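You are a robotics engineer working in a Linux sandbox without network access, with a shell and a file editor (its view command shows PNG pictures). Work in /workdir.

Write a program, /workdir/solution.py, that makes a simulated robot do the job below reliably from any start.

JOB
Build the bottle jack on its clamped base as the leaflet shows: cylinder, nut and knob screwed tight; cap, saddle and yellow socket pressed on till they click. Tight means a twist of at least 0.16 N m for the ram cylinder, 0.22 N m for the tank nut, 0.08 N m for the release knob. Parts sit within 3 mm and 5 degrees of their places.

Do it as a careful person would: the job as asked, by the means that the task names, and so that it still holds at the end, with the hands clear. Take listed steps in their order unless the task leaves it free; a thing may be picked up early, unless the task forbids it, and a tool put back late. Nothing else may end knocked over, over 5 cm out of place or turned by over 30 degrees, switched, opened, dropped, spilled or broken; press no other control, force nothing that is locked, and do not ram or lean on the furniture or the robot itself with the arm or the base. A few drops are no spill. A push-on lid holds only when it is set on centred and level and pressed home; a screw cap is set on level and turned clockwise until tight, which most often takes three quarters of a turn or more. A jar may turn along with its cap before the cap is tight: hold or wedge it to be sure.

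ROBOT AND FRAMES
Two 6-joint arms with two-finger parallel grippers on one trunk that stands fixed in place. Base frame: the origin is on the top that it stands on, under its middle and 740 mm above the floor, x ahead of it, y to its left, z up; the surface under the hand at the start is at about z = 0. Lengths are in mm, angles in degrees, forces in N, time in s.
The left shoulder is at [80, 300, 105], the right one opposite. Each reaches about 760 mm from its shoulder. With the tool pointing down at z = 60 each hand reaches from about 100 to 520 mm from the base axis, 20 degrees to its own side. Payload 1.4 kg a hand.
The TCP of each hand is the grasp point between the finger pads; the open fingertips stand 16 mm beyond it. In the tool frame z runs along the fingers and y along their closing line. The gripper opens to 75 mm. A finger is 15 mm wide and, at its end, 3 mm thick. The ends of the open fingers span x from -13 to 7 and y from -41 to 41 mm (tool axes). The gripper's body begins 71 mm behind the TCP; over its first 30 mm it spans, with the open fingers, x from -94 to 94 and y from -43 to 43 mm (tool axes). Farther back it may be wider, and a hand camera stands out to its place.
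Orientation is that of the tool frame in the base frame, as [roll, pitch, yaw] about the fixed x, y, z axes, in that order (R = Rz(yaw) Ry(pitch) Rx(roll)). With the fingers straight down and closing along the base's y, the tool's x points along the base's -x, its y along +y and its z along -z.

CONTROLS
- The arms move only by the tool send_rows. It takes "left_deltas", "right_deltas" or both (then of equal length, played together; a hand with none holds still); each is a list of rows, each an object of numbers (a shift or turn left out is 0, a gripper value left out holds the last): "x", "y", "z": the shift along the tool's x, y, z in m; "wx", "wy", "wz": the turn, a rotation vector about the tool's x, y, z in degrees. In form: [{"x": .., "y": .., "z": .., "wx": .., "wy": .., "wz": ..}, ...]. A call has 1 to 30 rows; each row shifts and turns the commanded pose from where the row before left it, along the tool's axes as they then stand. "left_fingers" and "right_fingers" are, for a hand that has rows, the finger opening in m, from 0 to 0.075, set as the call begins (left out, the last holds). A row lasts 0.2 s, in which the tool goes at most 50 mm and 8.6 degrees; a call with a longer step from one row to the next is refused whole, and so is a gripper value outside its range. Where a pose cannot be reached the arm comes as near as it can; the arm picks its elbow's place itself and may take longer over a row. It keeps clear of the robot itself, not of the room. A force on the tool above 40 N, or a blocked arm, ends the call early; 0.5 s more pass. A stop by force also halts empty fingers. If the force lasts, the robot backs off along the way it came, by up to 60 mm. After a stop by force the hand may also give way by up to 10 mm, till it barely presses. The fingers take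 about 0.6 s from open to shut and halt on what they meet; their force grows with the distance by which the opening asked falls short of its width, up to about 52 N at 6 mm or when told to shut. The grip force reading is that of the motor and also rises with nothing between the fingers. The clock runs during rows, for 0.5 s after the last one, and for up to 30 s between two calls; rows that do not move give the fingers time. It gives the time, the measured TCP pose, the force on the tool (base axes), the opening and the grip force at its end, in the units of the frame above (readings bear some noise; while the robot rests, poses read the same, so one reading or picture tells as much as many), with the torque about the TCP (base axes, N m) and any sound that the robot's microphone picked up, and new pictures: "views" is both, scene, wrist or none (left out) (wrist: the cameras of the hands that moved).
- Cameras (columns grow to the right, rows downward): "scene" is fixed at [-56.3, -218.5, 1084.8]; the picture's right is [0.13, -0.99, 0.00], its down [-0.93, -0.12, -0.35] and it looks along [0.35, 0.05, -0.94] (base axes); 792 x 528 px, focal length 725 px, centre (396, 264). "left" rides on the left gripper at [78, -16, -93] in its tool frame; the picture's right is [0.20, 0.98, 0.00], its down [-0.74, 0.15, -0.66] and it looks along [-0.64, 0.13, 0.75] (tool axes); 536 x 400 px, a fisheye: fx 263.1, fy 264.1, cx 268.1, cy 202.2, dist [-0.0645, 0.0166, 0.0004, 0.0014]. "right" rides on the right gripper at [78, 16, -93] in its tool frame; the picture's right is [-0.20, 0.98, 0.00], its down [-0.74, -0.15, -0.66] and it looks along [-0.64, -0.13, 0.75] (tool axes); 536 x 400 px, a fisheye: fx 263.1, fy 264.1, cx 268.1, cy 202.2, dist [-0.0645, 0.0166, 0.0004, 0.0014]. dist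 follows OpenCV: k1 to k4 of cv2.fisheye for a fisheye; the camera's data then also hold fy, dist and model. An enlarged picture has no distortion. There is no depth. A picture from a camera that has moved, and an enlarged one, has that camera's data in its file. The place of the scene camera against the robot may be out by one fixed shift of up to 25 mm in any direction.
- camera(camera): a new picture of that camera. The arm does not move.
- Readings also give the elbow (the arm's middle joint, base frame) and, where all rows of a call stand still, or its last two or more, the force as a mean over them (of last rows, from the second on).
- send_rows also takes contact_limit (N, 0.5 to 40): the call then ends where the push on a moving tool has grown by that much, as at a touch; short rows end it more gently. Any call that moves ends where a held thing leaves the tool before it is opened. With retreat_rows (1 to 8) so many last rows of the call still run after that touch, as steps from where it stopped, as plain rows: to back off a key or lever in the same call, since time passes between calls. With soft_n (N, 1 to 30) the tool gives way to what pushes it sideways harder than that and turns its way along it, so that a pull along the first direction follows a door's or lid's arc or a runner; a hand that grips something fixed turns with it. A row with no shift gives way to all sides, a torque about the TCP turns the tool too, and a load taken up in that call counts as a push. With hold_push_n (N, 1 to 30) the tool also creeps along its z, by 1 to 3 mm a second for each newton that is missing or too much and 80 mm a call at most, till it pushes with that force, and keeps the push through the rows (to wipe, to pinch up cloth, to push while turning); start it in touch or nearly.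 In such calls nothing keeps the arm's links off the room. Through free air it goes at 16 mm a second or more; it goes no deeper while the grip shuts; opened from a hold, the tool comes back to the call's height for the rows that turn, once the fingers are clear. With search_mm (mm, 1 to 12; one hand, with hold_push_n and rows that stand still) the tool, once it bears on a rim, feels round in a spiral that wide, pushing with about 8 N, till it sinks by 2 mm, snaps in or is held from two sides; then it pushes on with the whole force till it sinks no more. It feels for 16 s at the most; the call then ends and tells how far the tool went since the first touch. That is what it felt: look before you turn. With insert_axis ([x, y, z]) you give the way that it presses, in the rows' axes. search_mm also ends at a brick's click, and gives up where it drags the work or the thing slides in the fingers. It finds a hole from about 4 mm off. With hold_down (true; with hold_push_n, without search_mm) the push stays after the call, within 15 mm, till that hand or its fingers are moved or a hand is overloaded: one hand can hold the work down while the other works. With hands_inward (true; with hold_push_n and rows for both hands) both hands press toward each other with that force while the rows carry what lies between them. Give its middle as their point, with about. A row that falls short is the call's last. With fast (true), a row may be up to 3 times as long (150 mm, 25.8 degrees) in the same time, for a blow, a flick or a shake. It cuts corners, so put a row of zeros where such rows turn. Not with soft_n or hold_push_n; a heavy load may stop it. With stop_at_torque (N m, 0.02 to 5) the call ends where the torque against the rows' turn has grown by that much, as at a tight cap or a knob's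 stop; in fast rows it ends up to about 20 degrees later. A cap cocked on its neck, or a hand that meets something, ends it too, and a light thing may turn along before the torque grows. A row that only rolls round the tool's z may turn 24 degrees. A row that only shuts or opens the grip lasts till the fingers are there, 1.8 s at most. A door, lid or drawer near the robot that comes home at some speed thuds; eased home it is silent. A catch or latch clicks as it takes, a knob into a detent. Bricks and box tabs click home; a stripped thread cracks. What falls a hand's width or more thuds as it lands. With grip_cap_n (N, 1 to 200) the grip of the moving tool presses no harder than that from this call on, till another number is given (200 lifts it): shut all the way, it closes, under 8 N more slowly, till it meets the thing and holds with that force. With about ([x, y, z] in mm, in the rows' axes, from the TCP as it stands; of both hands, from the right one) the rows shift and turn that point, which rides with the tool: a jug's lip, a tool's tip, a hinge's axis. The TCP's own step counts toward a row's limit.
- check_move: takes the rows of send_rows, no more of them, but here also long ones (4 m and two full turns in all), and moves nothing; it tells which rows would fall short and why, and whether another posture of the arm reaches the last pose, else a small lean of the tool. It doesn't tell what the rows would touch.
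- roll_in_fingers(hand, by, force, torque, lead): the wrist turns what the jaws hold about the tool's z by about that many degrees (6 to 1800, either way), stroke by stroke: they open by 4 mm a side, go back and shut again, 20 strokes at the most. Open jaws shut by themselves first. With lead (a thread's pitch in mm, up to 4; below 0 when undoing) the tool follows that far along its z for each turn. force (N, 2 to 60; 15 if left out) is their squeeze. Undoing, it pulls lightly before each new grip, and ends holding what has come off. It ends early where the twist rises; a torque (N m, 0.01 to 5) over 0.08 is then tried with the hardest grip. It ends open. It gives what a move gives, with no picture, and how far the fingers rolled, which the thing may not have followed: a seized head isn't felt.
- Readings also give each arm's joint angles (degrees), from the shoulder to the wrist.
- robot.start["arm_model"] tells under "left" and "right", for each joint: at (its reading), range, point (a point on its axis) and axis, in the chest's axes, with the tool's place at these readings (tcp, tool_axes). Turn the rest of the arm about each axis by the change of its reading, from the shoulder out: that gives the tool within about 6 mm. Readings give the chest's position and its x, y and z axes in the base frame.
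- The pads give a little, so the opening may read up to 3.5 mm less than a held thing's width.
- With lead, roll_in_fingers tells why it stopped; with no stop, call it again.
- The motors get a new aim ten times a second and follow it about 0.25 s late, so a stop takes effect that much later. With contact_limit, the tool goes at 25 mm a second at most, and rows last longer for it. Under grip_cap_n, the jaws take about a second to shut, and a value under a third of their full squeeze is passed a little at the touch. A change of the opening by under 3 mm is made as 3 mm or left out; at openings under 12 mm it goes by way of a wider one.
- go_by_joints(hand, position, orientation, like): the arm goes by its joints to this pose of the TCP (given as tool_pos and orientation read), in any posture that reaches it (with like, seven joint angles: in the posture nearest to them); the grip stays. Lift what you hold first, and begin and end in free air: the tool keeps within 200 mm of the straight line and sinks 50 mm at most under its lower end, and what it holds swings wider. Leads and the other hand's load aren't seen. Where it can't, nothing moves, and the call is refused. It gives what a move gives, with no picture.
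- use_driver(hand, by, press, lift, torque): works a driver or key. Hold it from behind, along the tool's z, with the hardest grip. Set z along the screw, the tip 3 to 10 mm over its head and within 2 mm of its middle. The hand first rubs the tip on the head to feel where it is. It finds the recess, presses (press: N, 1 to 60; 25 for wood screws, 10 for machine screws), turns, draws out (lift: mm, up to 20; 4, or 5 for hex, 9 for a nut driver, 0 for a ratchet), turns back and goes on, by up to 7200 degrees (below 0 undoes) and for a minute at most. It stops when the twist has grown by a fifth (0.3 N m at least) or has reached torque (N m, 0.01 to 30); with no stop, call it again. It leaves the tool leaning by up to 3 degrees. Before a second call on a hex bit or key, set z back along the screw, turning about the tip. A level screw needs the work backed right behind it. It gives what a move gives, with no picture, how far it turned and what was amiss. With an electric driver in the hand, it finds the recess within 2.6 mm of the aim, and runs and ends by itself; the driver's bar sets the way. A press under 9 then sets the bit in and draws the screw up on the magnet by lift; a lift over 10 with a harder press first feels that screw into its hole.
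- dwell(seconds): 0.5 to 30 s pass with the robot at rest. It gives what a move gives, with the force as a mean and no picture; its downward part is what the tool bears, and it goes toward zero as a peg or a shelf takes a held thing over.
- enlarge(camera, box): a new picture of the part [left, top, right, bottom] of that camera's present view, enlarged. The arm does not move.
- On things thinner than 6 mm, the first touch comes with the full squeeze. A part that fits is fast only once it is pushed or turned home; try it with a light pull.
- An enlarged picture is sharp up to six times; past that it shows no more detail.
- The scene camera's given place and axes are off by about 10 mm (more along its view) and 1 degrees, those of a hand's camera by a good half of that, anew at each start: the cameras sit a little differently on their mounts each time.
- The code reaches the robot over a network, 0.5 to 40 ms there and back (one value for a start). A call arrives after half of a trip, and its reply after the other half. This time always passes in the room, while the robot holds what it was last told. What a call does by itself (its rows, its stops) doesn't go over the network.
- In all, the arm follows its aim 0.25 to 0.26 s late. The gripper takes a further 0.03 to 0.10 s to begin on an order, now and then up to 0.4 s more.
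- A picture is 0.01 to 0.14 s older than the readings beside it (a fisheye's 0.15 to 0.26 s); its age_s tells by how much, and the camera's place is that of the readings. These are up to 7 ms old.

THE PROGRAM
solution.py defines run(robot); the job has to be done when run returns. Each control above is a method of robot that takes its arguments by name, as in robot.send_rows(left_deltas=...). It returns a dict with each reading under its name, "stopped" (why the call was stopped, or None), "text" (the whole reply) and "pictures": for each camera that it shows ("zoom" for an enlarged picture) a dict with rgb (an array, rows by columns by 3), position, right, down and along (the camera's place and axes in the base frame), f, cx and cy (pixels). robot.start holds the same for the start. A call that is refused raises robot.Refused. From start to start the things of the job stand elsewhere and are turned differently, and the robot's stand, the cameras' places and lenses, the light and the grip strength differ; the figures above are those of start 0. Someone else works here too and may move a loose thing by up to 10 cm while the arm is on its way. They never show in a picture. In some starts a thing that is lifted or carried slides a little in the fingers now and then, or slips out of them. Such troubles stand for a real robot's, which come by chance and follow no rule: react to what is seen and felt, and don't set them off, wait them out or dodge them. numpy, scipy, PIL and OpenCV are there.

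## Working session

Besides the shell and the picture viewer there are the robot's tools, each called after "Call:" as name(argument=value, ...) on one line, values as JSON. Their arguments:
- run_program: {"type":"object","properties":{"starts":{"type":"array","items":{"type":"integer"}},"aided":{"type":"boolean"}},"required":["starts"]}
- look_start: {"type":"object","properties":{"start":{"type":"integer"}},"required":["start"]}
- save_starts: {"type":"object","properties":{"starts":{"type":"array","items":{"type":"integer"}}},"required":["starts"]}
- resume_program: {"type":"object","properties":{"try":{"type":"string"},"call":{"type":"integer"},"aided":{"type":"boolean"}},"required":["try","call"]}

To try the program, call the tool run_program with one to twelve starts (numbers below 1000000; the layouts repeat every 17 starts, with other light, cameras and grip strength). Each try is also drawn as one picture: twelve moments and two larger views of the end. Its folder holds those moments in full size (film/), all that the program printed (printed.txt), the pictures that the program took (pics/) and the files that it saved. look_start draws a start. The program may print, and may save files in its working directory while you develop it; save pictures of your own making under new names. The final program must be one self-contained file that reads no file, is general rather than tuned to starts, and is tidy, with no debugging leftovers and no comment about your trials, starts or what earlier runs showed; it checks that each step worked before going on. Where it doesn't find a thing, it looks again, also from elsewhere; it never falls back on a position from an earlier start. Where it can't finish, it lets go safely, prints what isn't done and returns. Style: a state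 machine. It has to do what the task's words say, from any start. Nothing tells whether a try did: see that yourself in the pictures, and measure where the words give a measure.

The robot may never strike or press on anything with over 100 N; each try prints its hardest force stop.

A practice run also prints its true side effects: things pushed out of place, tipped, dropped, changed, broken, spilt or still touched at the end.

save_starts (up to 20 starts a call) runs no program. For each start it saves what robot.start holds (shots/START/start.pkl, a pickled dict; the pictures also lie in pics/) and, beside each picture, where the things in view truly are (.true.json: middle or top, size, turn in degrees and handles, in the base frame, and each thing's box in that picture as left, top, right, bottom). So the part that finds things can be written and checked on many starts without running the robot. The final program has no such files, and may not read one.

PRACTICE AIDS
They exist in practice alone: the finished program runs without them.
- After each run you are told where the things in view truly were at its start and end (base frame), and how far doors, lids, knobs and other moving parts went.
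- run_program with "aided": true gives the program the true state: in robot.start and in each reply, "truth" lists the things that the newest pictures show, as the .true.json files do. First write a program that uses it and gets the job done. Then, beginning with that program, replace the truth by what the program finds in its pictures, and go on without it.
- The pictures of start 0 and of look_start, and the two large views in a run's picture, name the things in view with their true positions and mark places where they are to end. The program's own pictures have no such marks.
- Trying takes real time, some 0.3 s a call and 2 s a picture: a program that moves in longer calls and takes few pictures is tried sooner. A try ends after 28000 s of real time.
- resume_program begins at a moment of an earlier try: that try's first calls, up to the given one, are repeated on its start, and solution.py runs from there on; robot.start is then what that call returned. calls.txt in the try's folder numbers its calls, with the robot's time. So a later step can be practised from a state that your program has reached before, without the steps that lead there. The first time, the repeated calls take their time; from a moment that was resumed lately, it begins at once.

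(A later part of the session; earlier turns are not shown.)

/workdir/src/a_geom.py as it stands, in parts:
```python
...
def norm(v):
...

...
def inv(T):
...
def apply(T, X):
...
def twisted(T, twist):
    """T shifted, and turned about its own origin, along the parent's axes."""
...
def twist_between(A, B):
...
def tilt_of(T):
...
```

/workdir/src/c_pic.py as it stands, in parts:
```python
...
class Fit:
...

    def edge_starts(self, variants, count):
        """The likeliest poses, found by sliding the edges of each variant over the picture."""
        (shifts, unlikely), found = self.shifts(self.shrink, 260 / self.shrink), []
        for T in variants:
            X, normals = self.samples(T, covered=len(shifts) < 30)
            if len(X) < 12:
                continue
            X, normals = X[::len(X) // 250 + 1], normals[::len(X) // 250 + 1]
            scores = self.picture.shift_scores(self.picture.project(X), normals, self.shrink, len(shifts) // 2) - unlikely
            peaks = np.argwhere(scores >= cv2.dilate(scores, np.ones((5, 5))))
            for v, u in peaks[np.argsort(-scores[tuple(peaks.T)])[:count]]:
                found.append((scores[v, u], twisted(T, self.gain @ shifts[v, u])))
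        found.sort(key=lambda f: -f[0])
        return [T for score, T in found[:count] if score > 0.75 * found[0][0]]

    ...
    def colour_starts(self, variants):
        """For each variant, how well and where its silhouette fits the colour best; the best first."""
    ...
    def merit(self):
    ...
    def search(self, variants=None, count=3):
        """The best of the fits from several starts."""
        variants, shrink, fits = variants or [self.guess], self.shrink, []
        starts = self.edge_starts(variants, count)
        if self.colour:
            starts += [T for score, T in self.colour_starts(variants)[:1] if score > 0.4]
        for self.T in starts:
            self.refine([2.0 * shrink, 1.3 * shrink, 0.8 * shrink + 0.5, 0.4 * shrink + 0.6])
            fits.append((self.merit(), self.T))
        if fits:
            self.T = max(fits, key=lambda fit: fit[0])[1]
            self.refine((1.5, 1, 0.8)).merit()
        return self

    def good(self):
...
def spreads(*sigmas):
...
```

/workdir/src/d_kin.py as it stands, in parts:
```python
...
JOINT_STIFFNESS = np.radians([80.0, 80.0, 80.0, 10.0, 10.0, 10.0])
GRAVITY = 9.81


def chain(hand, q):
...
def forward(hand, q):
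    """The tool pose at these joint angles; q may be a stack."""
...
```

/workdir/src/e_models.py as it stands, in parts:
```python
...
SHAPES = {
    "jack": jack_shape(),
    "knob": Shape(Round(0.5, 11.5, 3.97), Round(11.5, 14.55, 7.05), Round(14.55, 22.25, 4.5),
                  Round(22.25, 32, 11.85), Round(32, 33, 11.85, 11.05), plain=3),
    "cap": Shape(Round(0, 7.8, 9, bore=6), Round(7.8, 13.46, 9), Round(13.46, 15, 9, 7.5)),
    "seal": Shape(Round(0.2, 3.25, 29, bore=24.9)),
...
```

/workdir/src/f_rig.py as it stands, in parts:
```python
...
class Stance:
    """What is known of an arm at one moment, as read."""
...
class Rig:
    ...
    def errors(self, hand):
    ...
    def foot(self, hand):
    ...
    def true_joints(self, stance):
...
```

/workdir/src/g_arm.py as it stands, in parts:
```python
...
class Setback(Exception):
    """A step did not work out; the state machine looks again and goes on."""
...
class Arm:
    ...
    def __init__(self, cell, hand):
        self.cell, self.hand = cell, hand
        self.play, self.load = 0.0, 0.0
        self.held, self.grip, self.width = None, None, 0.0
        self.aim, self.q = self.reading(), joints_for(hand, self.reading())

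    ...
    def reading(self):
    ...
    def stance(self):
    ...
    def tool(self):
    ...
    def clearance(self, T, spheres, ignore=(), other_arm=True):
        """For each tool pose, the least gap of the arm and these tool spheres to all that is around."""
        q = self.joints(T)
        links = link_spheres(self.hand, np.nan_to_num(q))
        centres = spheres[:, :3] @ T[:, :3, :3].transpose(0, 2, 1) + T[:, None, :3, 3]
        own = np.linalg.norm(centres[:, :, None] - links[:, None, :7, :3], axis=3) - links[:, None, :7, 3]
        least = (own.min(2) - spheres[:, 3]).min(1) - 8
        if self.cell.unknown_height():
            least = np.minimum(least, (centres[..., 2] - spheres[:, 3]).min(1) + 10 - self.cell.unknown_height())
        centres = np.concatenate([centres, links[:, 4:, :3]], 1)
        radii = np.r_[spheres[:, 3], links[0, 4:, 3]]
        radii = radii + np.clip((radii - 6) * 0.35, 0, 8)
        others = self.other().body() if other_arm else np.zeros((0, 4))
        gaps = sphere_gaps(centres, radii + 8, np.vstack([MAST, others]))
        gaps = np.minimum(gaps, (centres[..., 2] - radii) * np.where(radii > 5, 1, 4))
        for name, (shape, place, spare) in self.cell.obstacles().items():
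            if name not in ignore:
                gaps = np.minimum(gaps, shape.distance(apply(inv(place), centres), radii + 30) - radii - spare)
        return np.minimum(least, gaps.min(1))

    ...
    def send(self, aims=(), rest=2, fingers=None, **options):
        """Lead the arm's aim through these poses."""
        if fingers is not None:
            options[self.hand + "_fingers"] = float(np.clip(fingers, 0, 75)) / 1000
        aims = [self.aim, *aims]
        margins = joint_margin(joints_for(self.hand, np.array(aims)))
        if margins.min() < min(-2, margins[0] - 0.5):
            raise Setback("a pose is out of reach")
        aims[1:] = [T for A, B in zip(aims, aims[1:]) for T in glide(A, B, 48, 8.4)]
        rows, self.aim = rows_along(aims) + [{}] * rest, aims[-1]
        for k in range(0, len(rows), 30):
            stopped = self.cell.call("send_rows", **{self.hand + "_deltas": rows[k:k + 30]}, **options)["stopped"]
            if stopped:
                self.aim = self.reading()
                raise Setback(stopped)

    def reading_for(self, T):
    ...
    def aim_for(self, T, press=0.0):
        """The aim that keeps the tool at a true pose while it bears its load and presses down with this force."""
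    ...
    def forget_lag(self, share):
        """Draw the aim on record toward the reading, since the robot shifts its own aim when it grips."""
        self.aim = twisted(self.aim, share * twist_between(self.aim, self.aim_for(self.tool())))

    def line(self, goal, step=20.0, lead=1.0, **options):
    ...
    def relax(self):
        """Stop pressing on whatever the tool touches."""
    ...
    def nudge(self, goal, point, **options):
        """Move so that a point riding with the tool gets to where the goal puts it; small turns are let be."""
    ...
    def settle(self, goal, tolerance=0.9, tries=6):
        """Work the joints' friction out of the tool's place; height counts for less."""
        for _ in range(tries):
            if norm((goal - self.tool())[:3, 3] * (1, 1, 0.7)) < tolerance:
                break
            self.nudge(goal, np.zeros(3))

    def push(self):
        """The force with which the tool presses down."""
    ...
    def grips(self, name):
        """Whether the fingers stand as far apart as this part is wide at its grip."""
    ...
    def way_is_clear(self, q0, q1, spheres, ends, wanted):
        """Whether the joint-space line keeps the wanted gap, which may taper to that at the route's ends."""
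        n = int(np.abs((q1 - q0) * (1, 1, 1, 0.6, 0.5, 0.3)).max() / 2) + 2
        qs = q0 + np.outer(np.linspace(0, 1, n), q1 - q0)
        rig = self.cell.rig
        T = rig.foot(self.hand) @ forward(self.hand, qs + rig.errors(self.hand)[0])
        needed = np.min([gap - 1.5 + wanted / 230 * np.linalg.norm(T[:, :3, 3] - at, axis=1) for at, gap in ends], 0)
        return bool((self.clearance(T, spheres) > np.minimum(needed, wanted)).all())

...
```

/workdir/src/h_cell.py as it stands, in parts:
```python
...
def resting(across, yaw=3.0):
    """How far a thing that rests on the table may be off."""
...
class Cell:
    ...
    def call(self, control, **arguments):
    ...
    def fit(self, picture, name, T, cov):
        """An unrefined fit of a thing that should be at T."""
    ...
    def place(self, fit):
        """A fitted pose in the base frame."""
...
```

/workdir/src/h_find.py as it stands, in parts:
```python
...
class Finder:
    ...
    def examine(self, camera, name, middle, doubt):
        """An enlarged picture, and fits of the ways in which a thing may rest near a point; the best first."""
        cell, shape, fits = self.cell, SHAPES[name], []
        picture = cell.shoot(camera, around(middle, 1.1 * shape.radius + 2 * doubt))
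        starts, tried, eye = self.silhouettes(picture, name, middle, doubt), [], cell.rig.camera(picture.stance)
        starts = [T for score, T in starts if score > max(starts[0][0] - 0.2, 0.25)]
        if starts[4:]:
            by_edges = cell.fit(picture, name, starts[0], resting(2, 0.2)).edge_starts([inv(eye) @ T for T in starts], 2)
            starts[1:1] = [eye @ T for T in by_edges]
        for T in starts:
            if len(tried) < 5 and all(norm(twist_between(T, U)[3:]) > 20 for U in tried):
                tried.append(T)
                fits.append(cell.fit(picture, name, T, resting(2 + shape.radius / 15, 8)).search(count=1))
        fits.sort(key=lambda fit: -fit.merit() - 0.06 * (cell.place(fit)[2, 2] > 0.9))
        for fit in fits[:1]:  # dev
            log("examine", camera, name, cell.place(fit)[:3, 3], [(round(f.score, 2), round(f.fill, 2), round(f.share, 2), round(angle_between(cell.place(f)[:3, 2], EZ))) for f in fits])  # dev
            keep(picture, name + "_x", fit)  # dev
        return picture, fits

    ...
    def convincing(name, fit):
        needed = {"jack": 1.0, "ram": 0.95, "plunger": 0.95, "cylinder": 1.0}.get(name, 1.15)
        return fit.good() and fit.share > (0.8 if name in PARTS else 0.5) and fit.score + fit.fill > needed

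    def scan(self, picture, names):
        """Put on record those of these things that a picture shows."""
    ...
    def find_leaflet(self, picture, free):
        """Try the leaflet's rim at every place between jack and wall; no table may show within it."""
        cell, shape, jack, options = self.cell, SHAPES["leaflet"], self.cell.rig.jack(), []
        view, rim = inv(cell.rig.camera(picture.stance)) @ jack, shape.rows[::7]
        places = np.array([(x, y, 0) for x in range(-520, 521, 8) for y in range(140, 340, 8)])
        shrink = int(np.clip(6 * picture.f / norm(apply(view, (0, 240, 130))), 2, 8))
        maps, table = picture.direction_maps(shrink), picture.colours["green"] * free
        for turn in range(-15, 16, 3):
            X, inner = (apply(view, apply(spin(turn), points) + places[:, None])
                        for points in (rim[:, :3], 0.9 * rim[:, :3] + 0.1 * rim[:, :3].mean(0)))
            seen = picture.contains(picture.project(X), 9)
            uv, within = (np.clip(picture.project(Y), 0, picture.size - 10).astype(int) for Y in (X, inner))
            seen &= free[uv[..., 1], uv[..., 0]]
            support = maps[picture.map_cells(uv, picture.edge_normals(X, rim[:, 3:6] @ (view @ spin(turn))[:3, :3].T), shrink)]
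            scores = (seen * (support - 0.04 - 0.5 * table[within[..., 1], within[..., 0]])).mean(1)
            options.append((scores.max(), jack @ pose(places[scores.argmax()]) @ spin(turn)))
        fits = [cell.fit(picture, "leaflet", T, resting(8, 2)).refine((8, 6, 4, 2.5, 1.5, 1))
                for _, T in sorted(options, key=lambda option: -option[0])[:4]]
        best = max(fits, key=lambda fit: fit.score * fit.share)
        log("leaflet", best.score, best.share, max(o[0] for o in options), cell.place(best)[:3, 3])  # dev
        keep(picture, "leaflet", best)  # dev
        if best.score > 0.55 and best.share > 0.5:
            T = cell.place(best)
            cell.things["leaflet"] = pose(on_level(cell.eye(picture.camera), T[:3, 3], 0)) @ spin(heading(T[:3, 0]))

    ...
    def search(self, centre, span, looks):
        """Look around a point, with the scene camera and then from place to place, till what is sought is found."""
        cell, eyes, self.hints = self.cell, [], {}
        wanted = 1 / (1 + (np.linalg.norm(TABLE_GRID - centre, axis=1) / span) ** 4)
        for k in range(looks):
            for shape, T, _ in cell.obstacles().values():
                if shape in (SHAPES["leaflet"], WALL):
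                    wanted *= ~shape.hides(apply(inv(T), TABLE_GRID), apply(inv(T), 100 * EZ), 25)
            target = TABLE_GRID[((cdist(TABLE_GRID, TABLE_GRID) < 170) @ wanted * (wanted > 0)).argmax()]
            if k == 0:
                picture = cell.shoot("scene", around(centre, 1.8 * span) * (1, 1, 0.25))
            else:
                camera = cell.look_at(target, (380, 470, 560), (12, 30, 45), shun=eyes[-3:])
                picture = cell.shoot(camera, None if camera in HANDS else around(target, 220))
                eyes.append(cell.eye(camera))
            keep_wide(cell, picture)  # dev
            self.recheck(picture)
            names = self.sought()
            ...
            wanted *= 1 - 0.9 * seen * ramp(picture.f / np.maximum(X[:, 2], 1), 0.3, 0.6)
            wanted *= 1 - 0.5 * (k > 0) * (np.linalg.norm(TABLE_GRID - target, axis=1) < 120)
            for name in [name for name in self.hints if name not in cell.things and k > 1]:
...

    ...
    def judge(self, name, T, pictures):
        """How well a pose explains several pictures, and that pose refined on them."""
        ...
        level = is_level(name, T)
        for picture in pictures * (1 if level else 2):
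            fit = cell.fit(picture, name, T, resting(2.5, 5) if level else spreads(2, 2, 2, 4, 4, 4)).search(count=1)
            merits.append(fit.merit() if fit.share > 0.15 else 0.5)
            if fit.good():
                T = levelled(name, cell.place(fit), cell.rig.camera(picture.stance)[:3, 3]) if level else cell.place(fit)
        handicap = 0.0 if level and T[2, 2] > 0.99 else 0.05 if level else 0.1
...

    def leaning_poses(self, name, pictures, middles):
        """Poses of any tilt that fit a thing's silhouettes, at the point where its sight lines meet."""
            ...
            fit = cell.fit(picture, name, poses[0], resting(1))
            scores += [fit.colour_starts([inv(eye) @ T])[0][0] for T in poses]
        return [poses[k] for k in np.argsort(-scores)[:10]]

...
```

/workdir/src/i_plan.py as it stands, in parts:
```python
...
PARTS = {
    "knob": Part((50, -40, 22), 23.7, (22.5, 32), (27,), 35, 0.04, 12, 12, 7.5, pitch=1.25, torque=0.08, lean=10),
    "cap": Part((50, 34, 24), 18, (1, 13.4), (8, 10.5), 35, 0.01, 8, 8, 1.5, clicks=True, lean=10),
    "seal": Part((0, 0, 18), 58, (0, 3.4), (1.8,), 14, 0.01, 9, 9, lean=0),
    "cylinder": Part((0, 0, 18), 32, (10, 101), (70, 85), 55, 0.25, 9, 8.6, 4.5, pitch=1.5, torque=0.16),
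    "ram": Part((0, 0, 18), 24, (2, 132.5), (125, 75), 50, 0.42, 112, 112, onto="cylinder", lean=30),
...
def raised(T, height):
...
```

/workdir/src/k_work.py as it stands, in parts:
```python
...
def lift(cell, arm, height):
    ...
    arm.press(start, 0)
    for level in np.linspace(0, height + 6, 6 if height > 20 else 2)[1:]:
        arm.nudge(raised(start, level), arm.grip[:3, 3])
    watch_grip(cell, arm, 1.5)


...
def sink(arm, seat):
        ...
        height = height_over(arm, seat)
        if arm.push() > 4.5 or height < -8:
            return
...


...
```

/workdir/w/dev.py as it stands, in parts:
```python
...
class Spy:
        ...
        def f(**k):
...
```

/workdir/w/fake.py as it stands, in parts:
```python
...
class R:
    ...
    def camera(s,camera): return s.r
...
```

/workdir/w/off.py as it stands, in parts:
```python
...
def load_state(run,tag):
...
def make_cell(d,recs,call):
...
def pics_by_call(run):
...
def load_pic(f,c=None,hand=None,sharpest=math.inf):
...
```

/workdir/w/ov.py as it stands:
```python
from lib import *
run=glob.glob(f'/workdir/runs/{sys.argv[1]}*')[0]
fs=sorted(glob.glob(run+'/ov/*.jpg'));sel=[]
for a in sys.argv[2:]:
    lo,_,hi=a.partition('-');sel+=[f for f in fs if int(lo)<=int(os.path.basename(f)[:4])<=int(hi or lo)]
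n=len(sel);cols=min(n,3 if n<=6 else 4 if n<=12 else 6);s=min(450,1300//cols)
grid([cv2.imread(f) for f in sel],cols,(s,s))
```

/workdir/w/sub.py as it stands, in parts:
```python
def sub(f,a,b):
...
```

```bash
cd /workdir; w/lg 026_start112 38 140 | grep -v " > " | cut -c1-160 | head -70; grep -h "\] leaflet" runs/02[4-6]*/log.txt | awk '{printf "%s/%s ",$3,$4}'
```

```text
40 fingers right 74.9 0.91 [0.03 0.16 0.01 0.01 -0.06 -0.04]
41 jack right 0.79 1.0 [-0.01 -2.06 0.15 -0.02 -0.04 0.11]
44 jack right 0.76 1.0 [-0.14 -0.6 0.54 -0.12 0.12 -0.03]
46 jack right 0.8 1.0 [-0.12 0.73 -0.06 -0.03 -0.01 0.08]
48 jack right 0.79 1.0 [0.47 -0.08 -0.38 -0.08 -0.07 -0.01]
48 STATE survey None
50 wide scene
50 leaflet 0.96 0.48 0.28 [641.39 -70.73 0.95]
51 examine scene rack [366.43 379. -1.36] [(0.85, 0.72, 0.78, 0), (0.27, 0.7, 0.84, 0)]
51 found rack [365.6 379.59 0.] -78.02
52 sight scene ram 0.67 0.05 0.62 [0.02 0.14 0.06 0. 0.02 -0.02]
52 found ram [358.82 378.25 6.] -78.02
53 examine scene tank [507.72 563.74 -3.27] [(0.94, 0.96, 1.0, 0), (0.41, 0.87, 1.0, 90), (0.41, 0.87, 1.0, 90)]
53 found tank [505.41 564.72 0.] 0.5
54 examine scene nut [174.5 301.74 -1.28] [(0.75, 0.71, 1.0, 0), (0.54, 0.68, 1.0, 0), (0.44, 0.69, 1.0, 180), (0.43, 0.69, 1.0, 180), (0.41, 0.68, 1.0, 180)]
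54 found nut [173.9 302.36 0.] 9.89
55 examine scene cylinder [205.9 525.72 -1.76] [(0.77, 0.79, 1.0, 0), (0.3, 0.65, 1.0, 90), (0.27, 0.67, 1.0, 90)]
55 found cylinder [205.03 526.3 0.] 0.01
57 wide left
57 leaflet 0.95 0.29 0.18 [643.66 -71.67 -0.4]
58 examine left rest [444.2 10.94 -0.32] [(0.31, 0.55, 0.75, 0), (0.23, 0.5, 0.7, 0), (0.16, 0.58, 0.8, 0), (0.15, 0.58, 0.81, 0), (0.11, 0.58, 0.91, 0)]
59 examine left stand [433.85 5.87 2.54] [(0.8, 0.4, 0.65, 0), (0.46, 0.34, 0.56, 0), (0.25, 0.38, 0.85, 0), (0.17, 0.33, 0.94, 0), (0.14, 0.35, 0.73, 0)]
59 found stand [435.4 4.41 0.] -89.34
62 examine left knob [273.66 174.43 -0.22] [(0.67, -0.95, 0.89, 0), (0.34, -0.97, 0.91, 180), (0.26, -0.96, 1.0, 68), (0.24, -0.97, 1.0, 68), (0.24, -1.01, 1.0,
65 wide right
65 leaflet 0.96 0.28 0.18 [641. -73.27 0.19]
66 examine right rest [242.93 -97.05 -0.93] [(0.77, 0.93, 0.97, 0), (0.32, 0.68, 0.99, 0), (0.16, 0.66, 0.99, 0)]
66 found rest [242.82 -97.24 0.] 79.05
67 sight right seal 0.86 0.01 1.0 [0.06 0.14 -0.19 0.08 -0.02 0.02]
67 found seal [242.86 -97.13 12.] 79.05
69 examine right saddle [154.44 -9.41 -0.4] [(0.77, 0.78, 1.0, 0), (0.67, 0.78, 1.0, 180), (0.34, 0.58, 1.0, 90), (0.33, 0.57, 1.0, 90), (0.28, 0.59, 1.0, 90)]
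69 found saddle [154.5 -9.59 0.] 0.03
70 examine right knob [272.64 175.56 -0.88] [(0.64, 0.96, 1.0, 0), (0.34, 0.94, 1.0, 68), (0.34, 0.89, 1.0, 68), (0.34, 0.87, 1.0, 68), (0.29, 0.9, 1.0, 180)]
70 found knob [272.47 174.68 0.] -0.15
72 wide right
72 leaflet 0.94 0.21 0.13 [643.14 -72.59 -0.46]
73 sight right plunger 0.73 -0.06 0.66 [0.43 0.58 0.28 0.02 0.01 0.]
73 found plunger [302.69 366.9 6.] -78.02
75 wide right
75 leaflet 0.46 0.52 0.09 [609.96 718.74 0.92]
78 wide left
78 leaflet 0.96 0.08 0.05 [641.98 -70.41 -0.67]
80 wide left
80 leaflet 0.97 0.09 0.06 [639.55 -71.57 0.02]
82 wide left
82 leaflet 0.97 0.08 0.06 [638.31 -73.19 -0.03]
85 wide right
85 leaflet 0.15 0.37 0.05 [615.09 777.82 3.69]
87 wide right
87 leaflet 0.48 0.45 0.07 [618.2 747.83 0.93]
90 wide left
90 leaflet 0.95 0.08 0.06 [639.73 -71.38 0.02]
92 wide left
92 leaflet 0.98 0.08 0.06 [635.32 -73.72 0.92]
94 wide left
94 leaflet 0.97 0.08 0.06 [637.91 -71.13 0.69]
97 wide right
97 leaflet 0.19 0.51 0.05 [592.13 746.04 -0.67]
97 STATE next_part None
97 SNAPSHOT knob 97
97 STATE locate knob
101 examine left knob [274.26 174.5 -0.11] [(0.66, 0.85, 1.0, 0), (0.27, 0.77, 1.0, 68), (0.23, 0.81, 1.0, 68), (0.27, 0.69, 1.0, 68), (0.2, 0.71, 1.0, 68)]
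101 locate knob left [(1.17, [274.0, 175.0, 0.0], 0), (0.73, [301.0, 156.0, 3.0], 68), (0.66, [305.0, 170.0, 4.0], 68), (0.65, [290.0, 148.0, 3.0], 68)]
103 examine left knob [272.05 174.73 -0.25] [(0.66, 0.94, 1.0, 0), (0.29, 0.81, 1.0, 68), (0.29, 0.79, 1.0, 68), (0.26, 0.78, 1.0, 68), (0.26, 0.77, 1.0, 68)]
103 locate knob left [(1.2, [272.0, 175.0, 0.0], 0), (0.44, [305.0, 170.0, 4.0], 68), (0.43, [304.0, 177.0, 3.0], 68), (0.4, [290.0, 148.0, 3.0], 68)]
103 STATE plan knob
103 PLAN knob -1.17 [('left', 10, np.float64(37.0), [336.0, 190.0, 22.0], np.int64(120))]
103 STATE take knob
106 sight left knob 0.68 0.93 1.0 [2.13 -1.56 0.02 -0.16 -0.35 -0.02]
108 sight left knob 0.68 0.91 1.0 [-0.21 -0.32 -0.37 -0.07 -0.19 -0.01]
0.74/0.59 0.98/0.85 0.95/0.87 0.84/0.56 0.95/0.73 0.86/0.98 0.98/0.49 0.97/0.39 0.52/0.32 0.93/0.17 0.98/0.21 0.8/0.53 0.95/0.69 0.8/0.23 0.98/0.31 0.74/0.49 0.99/0.14 0.97/0.44 0.67/0.08 0.8/0.76 0.68/0.53 0.72/0.51 0.9/0.4 0.97/0.28 0.57/0.12 0.89/0.61 0.96/0.48 0.95/0.29 0.96/0.28 0.94/0.21 0.46/0.52 0.96/0.08 0.97/0.09 0.97/0.08 0.15/0.37 0.48/0.45 0.95/0.08 0.98/0.08 0.97/0.08 0.19/0.51 0.97/1.0 0.88/0.89 0.97/1.0 0.68/0.73 0.96/0.33 0.96/0.57 
```

```bash
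cd /workdir/w; cat sub.py; python3 - <<'E'
from sub import sub
sub('g_a','''        qs = q0 + np.outer(np.linspace(0, 1, n), q1 - q0)
        rig = self.cell.rig
        T = rig.foot(self.hand) @ forward(self.hand, qs + rig.errors(self.hand)[0])
''','''        rig = self.cell.rig
        qs = np.linspace(*(rig.true_joints(Stance(self.hand, q, self.play, self.load)) for q in (q0, q1)), n)
        T = rig.foot(self.hand) @ forward(self.hand, qs)
''')
sub('g_a','''        self.play, self.load = 0.0, 0.0
''','''        self.play, self.load, self.berth = 0.0, 0.0, 20.0
''')
sub('g_a','''.min(1) - 8
''','''.min(1) - self.berth
''')
sub('g_a','''            stopped = self.cell.call("send_rows", **{self.hand + "_deltas": rows[k:k + 30]}, **options)["stopped"]
            if stopped:
                self.aim = self.reading()
                raise Setback(stopped)
''','''            reply = self.cell.call("send_rows", **{self.hand + "_deltas": rows[k:k + 30]}, **options)
            stopped = reply["stopped"] or "".join(re.findall(r"out of reach.*", reply["text"]))
            if stopped:
                self.aim = self.reading()
                self.berth = min(self.berth + 10 * ("robot's body" in stopped), 50)
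                raise Setback(stopped)
''')
sub('g_a','''        """Draw the aim on record toward the reading, since the robot shifts its own aim when it grips."""
        self.aim = twisted(self.aim, share * twist_between(self.aim, self.aim_for(self.tool())))
''','''        """Draw the aim on record toward what the readings imply, since the robot shifts its own aim when it grips."""
        press = self.push() - np.clip(self.push(), -FRICTION, FRICTION)
        self.aim = twisted(self.aim, share * twist_between(self.aim, self.aim_for(self.tool(), press)))
''')
sub('d_k','''GRAVITY = 9.81
''','''GRAVITY = 9.81
FRICTION = 4.5     # N that the joints' friction may add to the vertical force
''')
sub('g_a','''        """Work the joints' friction out of the tool's place; height counts for less."""
        for _ in range(tries):
            if norm((goal - self.tool())[:3, 3] * (1, 1, 0.7)) < tolerance:
                break
            self.nudge(goal, np.zeros(3))
''','''        """Work the joints' friction out of the tool's place, unless the tool comes down on something."""
        for _ in range(tries):
            if norm((goal - self.tool())[:3, 3] * (1, 1, 0.7)) < tolerance:
                break
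            self.nudge(goal, np.zeros(3))
            if self.push() > FRICTION + 2:
                self.relax()
                break
''')
sub('k_w','''    for level in np.linspace(0, height + 6, 6 if height > 20 else 2)[1:]:
        arm.nudge(raised(start, level), arm.grip[:3, 3])
''','''    for level in [*np.linspace(0, height + 6, 6 if height > 20 else 2)[1:], height + 6, height + 6]:
        if (arm.tool() - start)[2, 3] < height:
            arm.nudge(raised(start, level), arm.grip[:3, 3])
''')
sub('k_w','if arm.push() > 4.5 or','if arm.push() > FRICTION or')
sub('h_f','''        needed = {"jack": 1.0, "ram": 0.95, "plunger": 0.95, "cylinder": 1.0}.get(name, 1.15)
        return fit.good() and fit.share > (0.8 if name in PARTS else 0.5) and fit.score + fit.fill > needed
''','''        needed = {"jack": 1.0, "ram": 0.95, "plunger": 0.95, "cylinder": 1.0}.get(name, 1.15)
        sharp = fit.good() if name in (*PARTS, "jack") else fit.score > 0.54
        return sharp and fit.share > (0.8 if name in PARTS else 0.5) and fit.score + fit.fill > needed
''')
sub('h_f','if best.score > 0.55 and best.share > 0.5:','if best.score > 0.6 and best.share > (0.18 if best.score > 0.85 else 0.5):')
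sub('h_f','@ wanted * (wanted > 0)).argmax()]','@ wanted * np.sqrt(wanted)).argmax()]')
sub('h_f','TABLE_GRID - target, axis=1) < 120)','TABLE_GRID - target, axis=1) < 170)')
E
cat a4.py; ../w/lg 026_start108 272 330 | grep -v " > " | cut -c1-170
```

```text
def sub(f,a,b):
    f='/workdir/'+(f if '/' in f else __import__('glob').glob('src/'+f+'*.py',root_dir='/workdir')[0])
    s=open(f).read();assert s.count(a)==1,(f,a[:80],s.count(a));open(f,'w').write(s.replace(a,b))
from lay import *
for s in map(int,sys.argv[1:]):
    c=cell_for(s);c.absent=set(COLOURS)
    if 'stand' not in c.things: print(s,'no stand');continue
    J=c.things['jack']=c.things['stand']@pose((-236,-56,0));c.rig.x[:3]=J[0,3],J[1,3],heading(J[:3,0])
    for n,p in PARTS.items():
        if n in c.things:
            t=time.time();plan_legs(c,n);print('   ',s,round(time.time()-t,1))
        c.things[n]=J@pose(p.seat)
272 STATE check knob
273 jack right 0.7 0.9 [0.3 0.29 -0.19 -0.05 0.14 0.11]
274 sight right knob 0.69 0.89 0.89 [0.5 0.59 -3.77 0.41 -0.41 -0.02]
274 CHECK knob [0.5 0.59 -0.02 0.41 -0.41 -0.02]
274 STATE next_part knob
274 SNAPSHOT cap 274
274 STATE locate cap
277 examine right cap [312.62 -237.05 9.09] [(0.43, 0.63, 0.92, 90), (0.31, 0.62, 0.92, 0), (0.36, 0.63, 0.94, 90), (0.24, 0.64, 0.99, 90), (0.21, 0.64, 0.97, 90)]
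277 locate cap right [(0.76, [313.0, -237.0, 9.0], 90), (0.69, [326.0, -240.0, 9.0], 90), (0.67, [321.0, -239.0, -0.0], 0), (0.57, [323.0, -245.0, 9.0], 90)]
279 examine right cap [314.89 -242.16 8.73] [(0.41, 0.43, 0.92, 90), (0.24, 0.52, 0.94, 0), (0.25, 0.53, 1.0, 90), (0.23, 0.49, 0.97, 90), (0.29, 0.36, 0.94, 90)]
279 locate cap right [(0.62, [321.0, -239.0, -0.0], 0), (0.61, [319.0, -236.0, 5.0], 18), (0.57, [320.0, -238.0, 5.0], 18), (0.56, [313.0, -237.0, 9.0], 90)]
281 examine right cap [320.21 -237.98 -0.16] [(0.3, 0.47, 1.0, 0), (0.23, 0.5, 0.89, 90), (0.2, 0.5, 0.92, 90), (0.19, 0.5, 0.86, 90), (0.18, 0.5, 0.89, 90)]
281 locate cap right [(0.62, [320.0, -238.0, -0.0], 0), (0.56, [319.0, -237.0, 16.0], 165), (0.55, [320.0, -238.0, 5.0], 18), (0.54, [317.0, -237.0, 16.0], 162)]
281 STATE plan cap
281 PLAN cap -6.19 [('right', 10, np.float64(21.0), [402.0, 35.0, 24.0], 0)]
281 STATE take cap
284 sight right cap 0.32 0.63 0.91 [-0.73 -0.26 0.15 -0.04 0. -0.01]
284 SETBACK take the cap is not where it was
284 STATE recover cap
285 STATE locate cap
288 examine right cap [315. -240.78 8.73] [(0.46, 0.72, 0.91, 90), (0.42, 0.67, 0.94, 0), (0.4, 0.7, 0.94, 90), (0.37, 0.66, 0.87, 180), (0.17, 0.71, 0.87, 90)]
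288 locate cap right [(0.84, [322.0, -237.0, 0.0], 0), (0.83, [315.0, -241.0, 9.0], 90), (0.77, [327.0, -234.0, 9.0], 90), (0.73, [321.0, -237.0, 15.0], 180)]
290 examine right cap [321.07 -237.05 0.15] [(0.23, 0.5, 0.97, 0), (0.23, 0.54, 0.85, 90), (0.22, 0.5, 0.88, 90), (0.2, 0.5, 1.0, 90), (0.19, 0.5, 0.99, 90)]
290 locate cap right [(0.68, [322.0, -237.0, 0.0], 0), (0.61, [315.0, -241.0, 9.0], 90), (0.58, [321.0, -237.0, 15.0], 180), (0.58, [327.0, -234.0, 9.0], 90)]
290 STATE plan cap
290 PLAN cap -6.08 [('right', 10, np.float64(21.0), [402.0, 35.0, 24.0], 0)]
290 STATE take cap
293 sight right cap 0.33 0.65 0.91 [-1.49 -1.11 -0.98 0.02 0.12 0.08]
293 SETBACK take the cap is not where it was
293 STATE recover cap
294 STATE locate cap
295 STATE seek cap
296 wide scene
297 examine scene cap [321.91 -235.99 -0.2] [(0.48, 0.39, 0.63, 0), (0.51, 0.39, 0.64, 90), (0.28, 0.54, 0.62, 90), (0.28, 0.43, 0.88, 90), (0.24, 0.46, 0.52, 90)]
300 wide left
301 examine left cap [318.33 -232.71 9.02] [(0.49, 0.51, 0.99, 90), (0.34, 0.58, 0.97, 0), (0.36, 0.55, 1.0, 90), (0.3, 0.6, 1.0, 90), (0.26, 0.61, 0.96, 180)]
304 wide right
305 examine right cap [313.9 -238.46 8.72] [(0.42, 0.72, 0.91, 90), (0.38, 0.74, 0.85, 90), (0.3, 0.68, 0.93, 0), (0.26, 0.74, 0.9, 90), (0.23, 0.78, 0.89, 90)]
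307 examine right cap [313.29 -237.73 8.67] [(0.42, 0.72, 0.91, 90), (0.35, 0.73, 0.95, 90), (0.32, 0.63, 0.93, 0), (0.26, 0.7, 1.0, 90), (0.22, 0.73, 1.0, 90)]
307 locate cap right [(0.8, [313.0, -238.0, 9.0], 90), (0.74, [327.0, -241.0, 9.0], 90), (0.73, [321.0, -238.0, 0.0], 0), (0.63, [321.0, -232.0, 9.0], 90)]
309 examine right cap [321.71 -236.82 0.26] [(0.26, 0.5, 0.97, 0), (0.24, 0.51, 0.99, 180), (0.21, 0.55, 0.87, 90), (0.25, 0.46, 1.0, 90), (0.2, 0.5, 0.87, 90)]
309 locate cap right [(0.69, [320.0, -236.0, 16.0], 155), (0.65, [321.0, -238.0, 0.0], 0), (0.63, [320.0, -238.0, 14.0], 166), (0.61, [313.0, -238.0, 9.0], 90)]
311 examine right cap [313.57 -242.63 9.46] [(0.35, 0.56, 0.93, 90), (0.31, 0.55, 0.87, 90), (0.25, 0.64, 0.92, 90), (0.18, 0.66, 0.93, 90), (0.19, 0.63, 0.98, 90)]
311 locate cap right [(0.71, [322.0, -235.0, 15.0], 157), (0.66, [321.0, -238.0, 0.0], 0), (0.59, [320.0, -238.0, 14.0], 166), (0.57, [317.0, -238.0, 17.0], 146)]
311 STATE locate cap
314 examine right cap [320.55 -236.78 0.36] [(0.46, 0.66, 0.93, 0), (0.44, 0.71, 0.92, 90), (0.41, 0.67, 0.85, 180), (0.36, 0.69, 0.9, 90), (0.22, 0.69, 0.96, 90)]
314 locate cap right [(0.89, [323.0, -236.0, 15.0], 157), (0.87, [321.0, -237.0, 0.0], 0), (0.8, [313.0, -240.0, 9.0], 90), (0.77, [320.0, -237.0, 15.0], 180)]
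316 examine right cap [313.15 -237.29 8.8] [(0.4, 0.56, 0.92, 90), (0.34, 0.56, 0.93, 90), (0.24, 0.66, 1.0, 90), (0.24, 0.63, 0.98, 90), (0.24, 0.64, 0.98, 90)]
316 locate cap right [(0.83, [322.0, -241.0, 15.0], 155), (0.74, [321.0, -237.0, 0.0], 0), (0.66, [320.0, -237.0, 15.0], 180), (0.64, [326.0, -236.0, 3.0], 35)]
316 STATE plan cap
316 PLAN cap -1000.0 []
316 PLAN cap -1000.0 []
316 PLAN cap -1000.0 []
316 PLAN cap -1000.0 []
316 SETBACK plan no hand can get at the cap
316 STATE recover cap
317 STATE locate cap
320 examine right cap [319.8 -239.98 0.24] [(0.31, 0.66, 0.94, 0), (0.39, 0.57, 0.94, 90), (0.25, 0.67, 0.99, 90), (0.26, 0.64, 0.98, 90), (0.22, 0.69, 0.99, 90)]
320 locate cap right [(0.77, [321.0, -240.0, 13.0], 155), (0.7, [320.0, -240.0, 0.0], 0), (0.68, [312.0, -236.0, 9.0], 90), (0.6, [317.0, -232.0, 9.0], 90)]
322 examine right cap [320.9 -235.49 0.04] [(0.23, 0.5, 0.97, 0), (0.24, 0.49, 0.98, 180), (0.22, 0.52, 0.85, 90), (0.22, 0.47, 1.0, 90), (0.31, 0.33, 0.85, 90)]
322 locate cap right [(0.63, [319.0, -235.0, 16.0], 155), (0.62, [321.0, -235.0, 0.0], 0), (0.59, [312.0, -236.0, 9.0], 90), (0.58, [323.0, -237.0, 3.0], 18)]
324 examine right cap [321.66 -237.22 0.04] [(0.37, 0.66, 0.93, 0), (0.37, 0.66, 0.83, 180), (0.26, 0.64, 0.78, 90), (0.24, 0.66, 0.88, 90), (0.23, 0.65, 0.82, 90)]
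324 locate cap right [(0.93, [318.0, -239.0, 3.0], 25), (0.7, [323.0, -237.0, 16.0], 158), (0.68, [322.0, -237.0, 0.0], 0), (0.61, [320.0, -237.0, 17.0], 180)]
324 STATE plan cap
324 PLAN cap -4.63 [('right', 10, np.float64(21.0), [402.0, 35.0, 24.0], 0)]
324 STATE take cap
327 sight right cap 0.8 0.37 1.0 [-3.2 -0.64 1.68 -0.49 0.32 0.29]
329 sight right cap 0.77 0.33 1.0 [0.22 0.26 0.1 0.11 -0.17 -0.03]
```

```bash
cd /workdir/w; cat > a13.py <<'E'
from off import *
run='026_start108';d,recs=load_state(run,'cap');P=pics_by_call(run)
def pic(call,hand='right'):
    c=make_cell(d,recs,call);c.reply[hand+'_gripper_width']=34
    T=c.things['cap'];X=apply(inv(c.rig.camera(c.stance(hand))),T[:3,3])
    return c,load_pic(P[call],c,hand,6*X[2])
if __name__=='__main__':
  for calls in [(277,279),(288,290),(307,309),(314,316),(320,322)]:
    cs,ps=zip(*[pic(k) for k in calls]);c=cs[-1];f=Finder(c);shape=SHAPES['cap'];mids=[]
    for cc,p in zip(cs,ps):
        cc.shoot=lambda *a:p
        _,fits=Finder(cc).examine('right','cap',apply(c.things['cap'],shape.middle),13);mids.append(apply(cc.place(fits[0]),shape.heart))
    t=time.time();L=f.leaning_poses('cap',ps,mids);t1=time.time()
    R=[f.judge('cap',T,list(ps)) for T in L]
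    print(calls,round(t1-t,1),round(time.time()-t1,1),[(round(tilt_of(T0)),round(float(m),2),round(tilt_of(T))) for T0,(m,T) in zip(L,R)],apply(L[0],shape.heart).round(1))
E
python3 a13.py | grep -v ^examine; grep -n "heart" ../src/b_shape.py; python3 ov.py 026_start108 277 279 324 327
```

```text
(277, 279) 0.3 2.8 [(162, 0.49, 162), (18, 0.56, 18), (90, 0.51, 90), (90, 0.5, 90), (18, 0.59, 14), (162, 0.49, 162), (18, 0.63, 28), (108, 0.46, 108), (180, 0.46, 180), (0, 0.63, 14)] [ 317.5 -238.    11.7]
(288, 290) 0.4 3.0 [(72, 0.47, 72), (108, 0.48, 108), (36, 0.53, 35), (144, 0.47, 144), (36, 0.49, 36), (108, 0.48, 108), (144, 0.53, 145), (108, 0.48, 108), (90, 0.6, 90), (54, 0.52, 54)] [ 320.9 -237.4    8. ]
(307, 309) 0.4 3.0 [(162, 0.54, 162), (144, 0.59, 144), (162, 0.6, 167), (54, 0.5, 54), (162, 0.69, 155), (144, 0.55, 143), (18, 0.6, 15), (18, 0.55, 18), (0, 0.62, 0), (36, 0.51, 36)] [ 321.3 -238.7    7.6]
(314, 316) 0.4 2.8 [(36, 0.6, 36), (18, 0.61, 18), (144, 0.61, 145), (36, 0.63, 35), (90, 0.56, 90), (162, 0.55, 162), (90, 0.54, 90), (72, 0.53, 72), (36, 0.6, 36), (0, 0.68, 2)] [ 317.3 -238.1   12.5]
(320, 322) 0.3 2.0 [(18, 0.58, 18), (126, 0.54, 129), (162, 0.56, 162), (54, 0.48, 37), (108, 0.48, 108), (90, 0.5, 90), (0, 0.6, 0), (90, 0.5, 90), (18, 0.48, 18), (90, 0.51, 90)] [ 320.7 -238.5    9. ]
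140:        self.heart = (coloured.min(0) + coloured.max(0)) / 2
```

View /workdir/w/t.png

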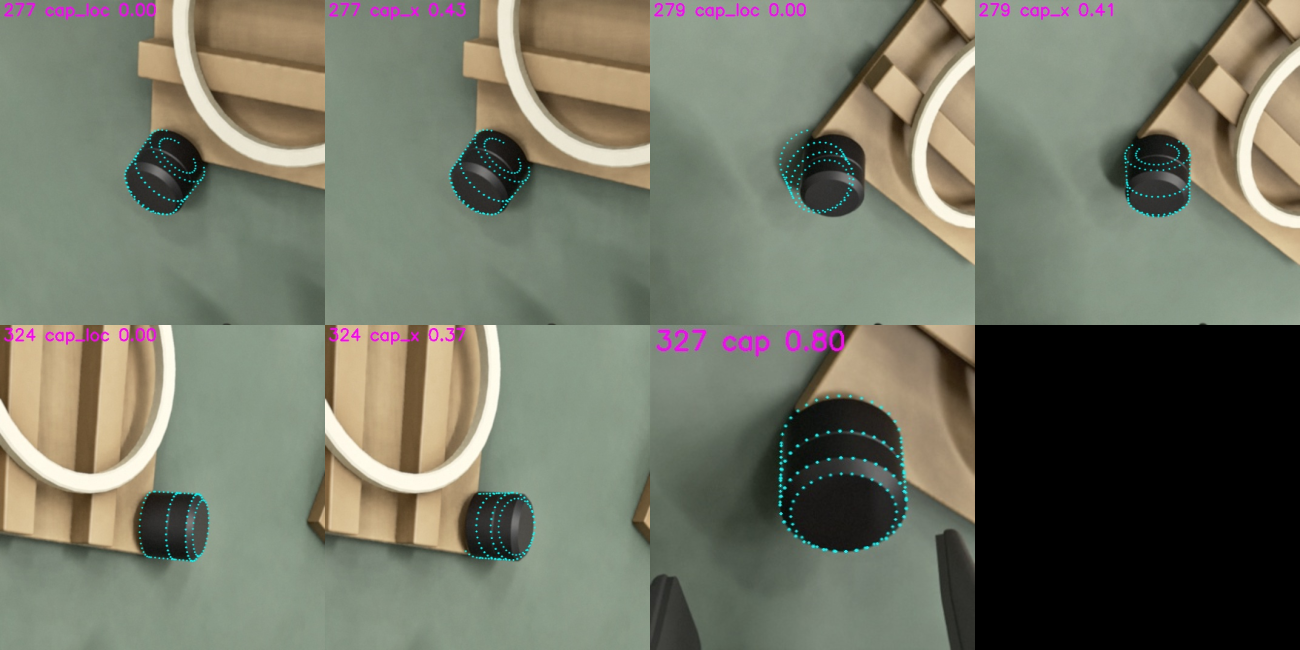

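```bash
cd /workdir/w; python3 - <<'E'
from sub import sub
sub('h_f','''        for picture in pictures * (1 if level else 2):
            fit = cell.fit(picture, name, T, resting(2.5, 5) if level else spreads(2, 2, 2, 4, 4, 4)).search(count=1)
            merits.append(fit.merit() if fit.share > 0.15 else 0.5)
            if fit.good():
''','''        for k, picture in enumerate(pictures * (1 if level else 2)):
            turn = 12 if k < len(pictures) else 3
            fit = cell.fit(picture, name, T, resting(2.5, 5) if level else spreads(2, 2, 2, turn, turn, turn)).search(count=1)
            merits.append(fit.merit() if fit.share > 0.15 else 0.5)
            if fit.good() or not level:
''')
sub('c_p','''    def edge_starts(self, variants, count):
        """The likeliest poses, found by sliding the edges of each variant over the picture."""
''','''    def edge_starts(self, variants, count):
        """The likeliest poses, each with its score, found by sliding the edges of each variant over the picture."""
''')
sub('c_p','return [T for score, T in found[:count] if score > 0.75 * found[0][0]]','return [(score, T) for score, T in found[:count] if score > 0.75 * found[0][0]]')
sub('c_p','starts = self.edge_starts(variants, count)','starts = [T for _, T in self.edge_starts(variants, count)]')
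sub('h_f','[eye @ T for T in by_edges]','[eye @ T for _, T in by_edges]')
sub('h_f','''            scores += [fit.colour_starts([inv(eye) @ T])[0][0] for T in poses]
''','''            scores += [sum(score for score, _ in fit.colour_starts([U]) + 2 * fit.edge_starts([U], 1)) for U in inv(eye) @ poses]
''')
E
grep -n edge_starts ../src/*.py | cut -c1-100; python3 a13.py | grep -v ^examine
```

```text
../src/c_pic.py:192:    def edge_starts(self, variants, count):
../src/c_pic.py:259:        starts = [T for _, T in self.edge_starts(variants, count)]
../src/h_find.py:82:            by_edges = cell.fit(picture, name, starts[0], resting(2, 0.2)).edge_
../src/h_find.py:252:            scores += [sum(score for score, _ in fit.colour_starts([U]) + 2 * f
(277, 279) 0.8 3.1 [(18, 0.97, 25), (18, 0.96, 25), (144, 0.62, 144), (18, 0.6, 15), (18, 0.59, 22), (0, 0.82, 25), (18, 0.57, 17), (36, 0.96, 25), (162, 0.59, 163), (162, 0.79, 155)] [ 317.5 -238.    11.7]
(288, 290) 0.7 2.0 [(0, 0.67, 0), (18, 0.69, 25), (18, 0.71, 25), (162, 0.66, 154), (180, 0.58, 180), (36, 0.71, 25), (162, 0.5, 155), (36, 0.53, 36), (18, 0.58, 5), (144, 0.66, 154)] [ 320.9 -237.4    8. ]
(307, 309) 0.7 2.3 [(18, 0.61, 16), (18, 0.89, 25), (162, 0.6, 168), (162, 0.68, 158), (18, 0.59, 18), (162, 0.68, 155), (144, 0.48, 144), (36, 0.57, 30), (0, 0.62, 0), (36, 0.49, 44)] [ 321.3 -238.7    7.6]
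(314, 316) 0.7 2.2 [(0, 0.67, 2), (18, 1.03, 25), (18, 1.02, 25), (18, 0.65, 3), (36, 0.59, 24), (180, 0.61, 179), (144, 0.61, 150), (36, 0.66, 4), (162, 0.82, 155), (144, 0.64, 144)] [ 317.3 -238.1   12.5]
(320, 322) 1.0 3.1 [(18, 0.81, 25), (18, 0.85, 25), (0, 0.6, 0), (18, 0.53, 12), (18, 0.56, 23), (162, 0.49, 167), (36, 0.54, 23), (18, 0.56, 14), (108, 0.48, 109), (162, 0.59, 154)] [ 320.7 -238.5    9. ]
```

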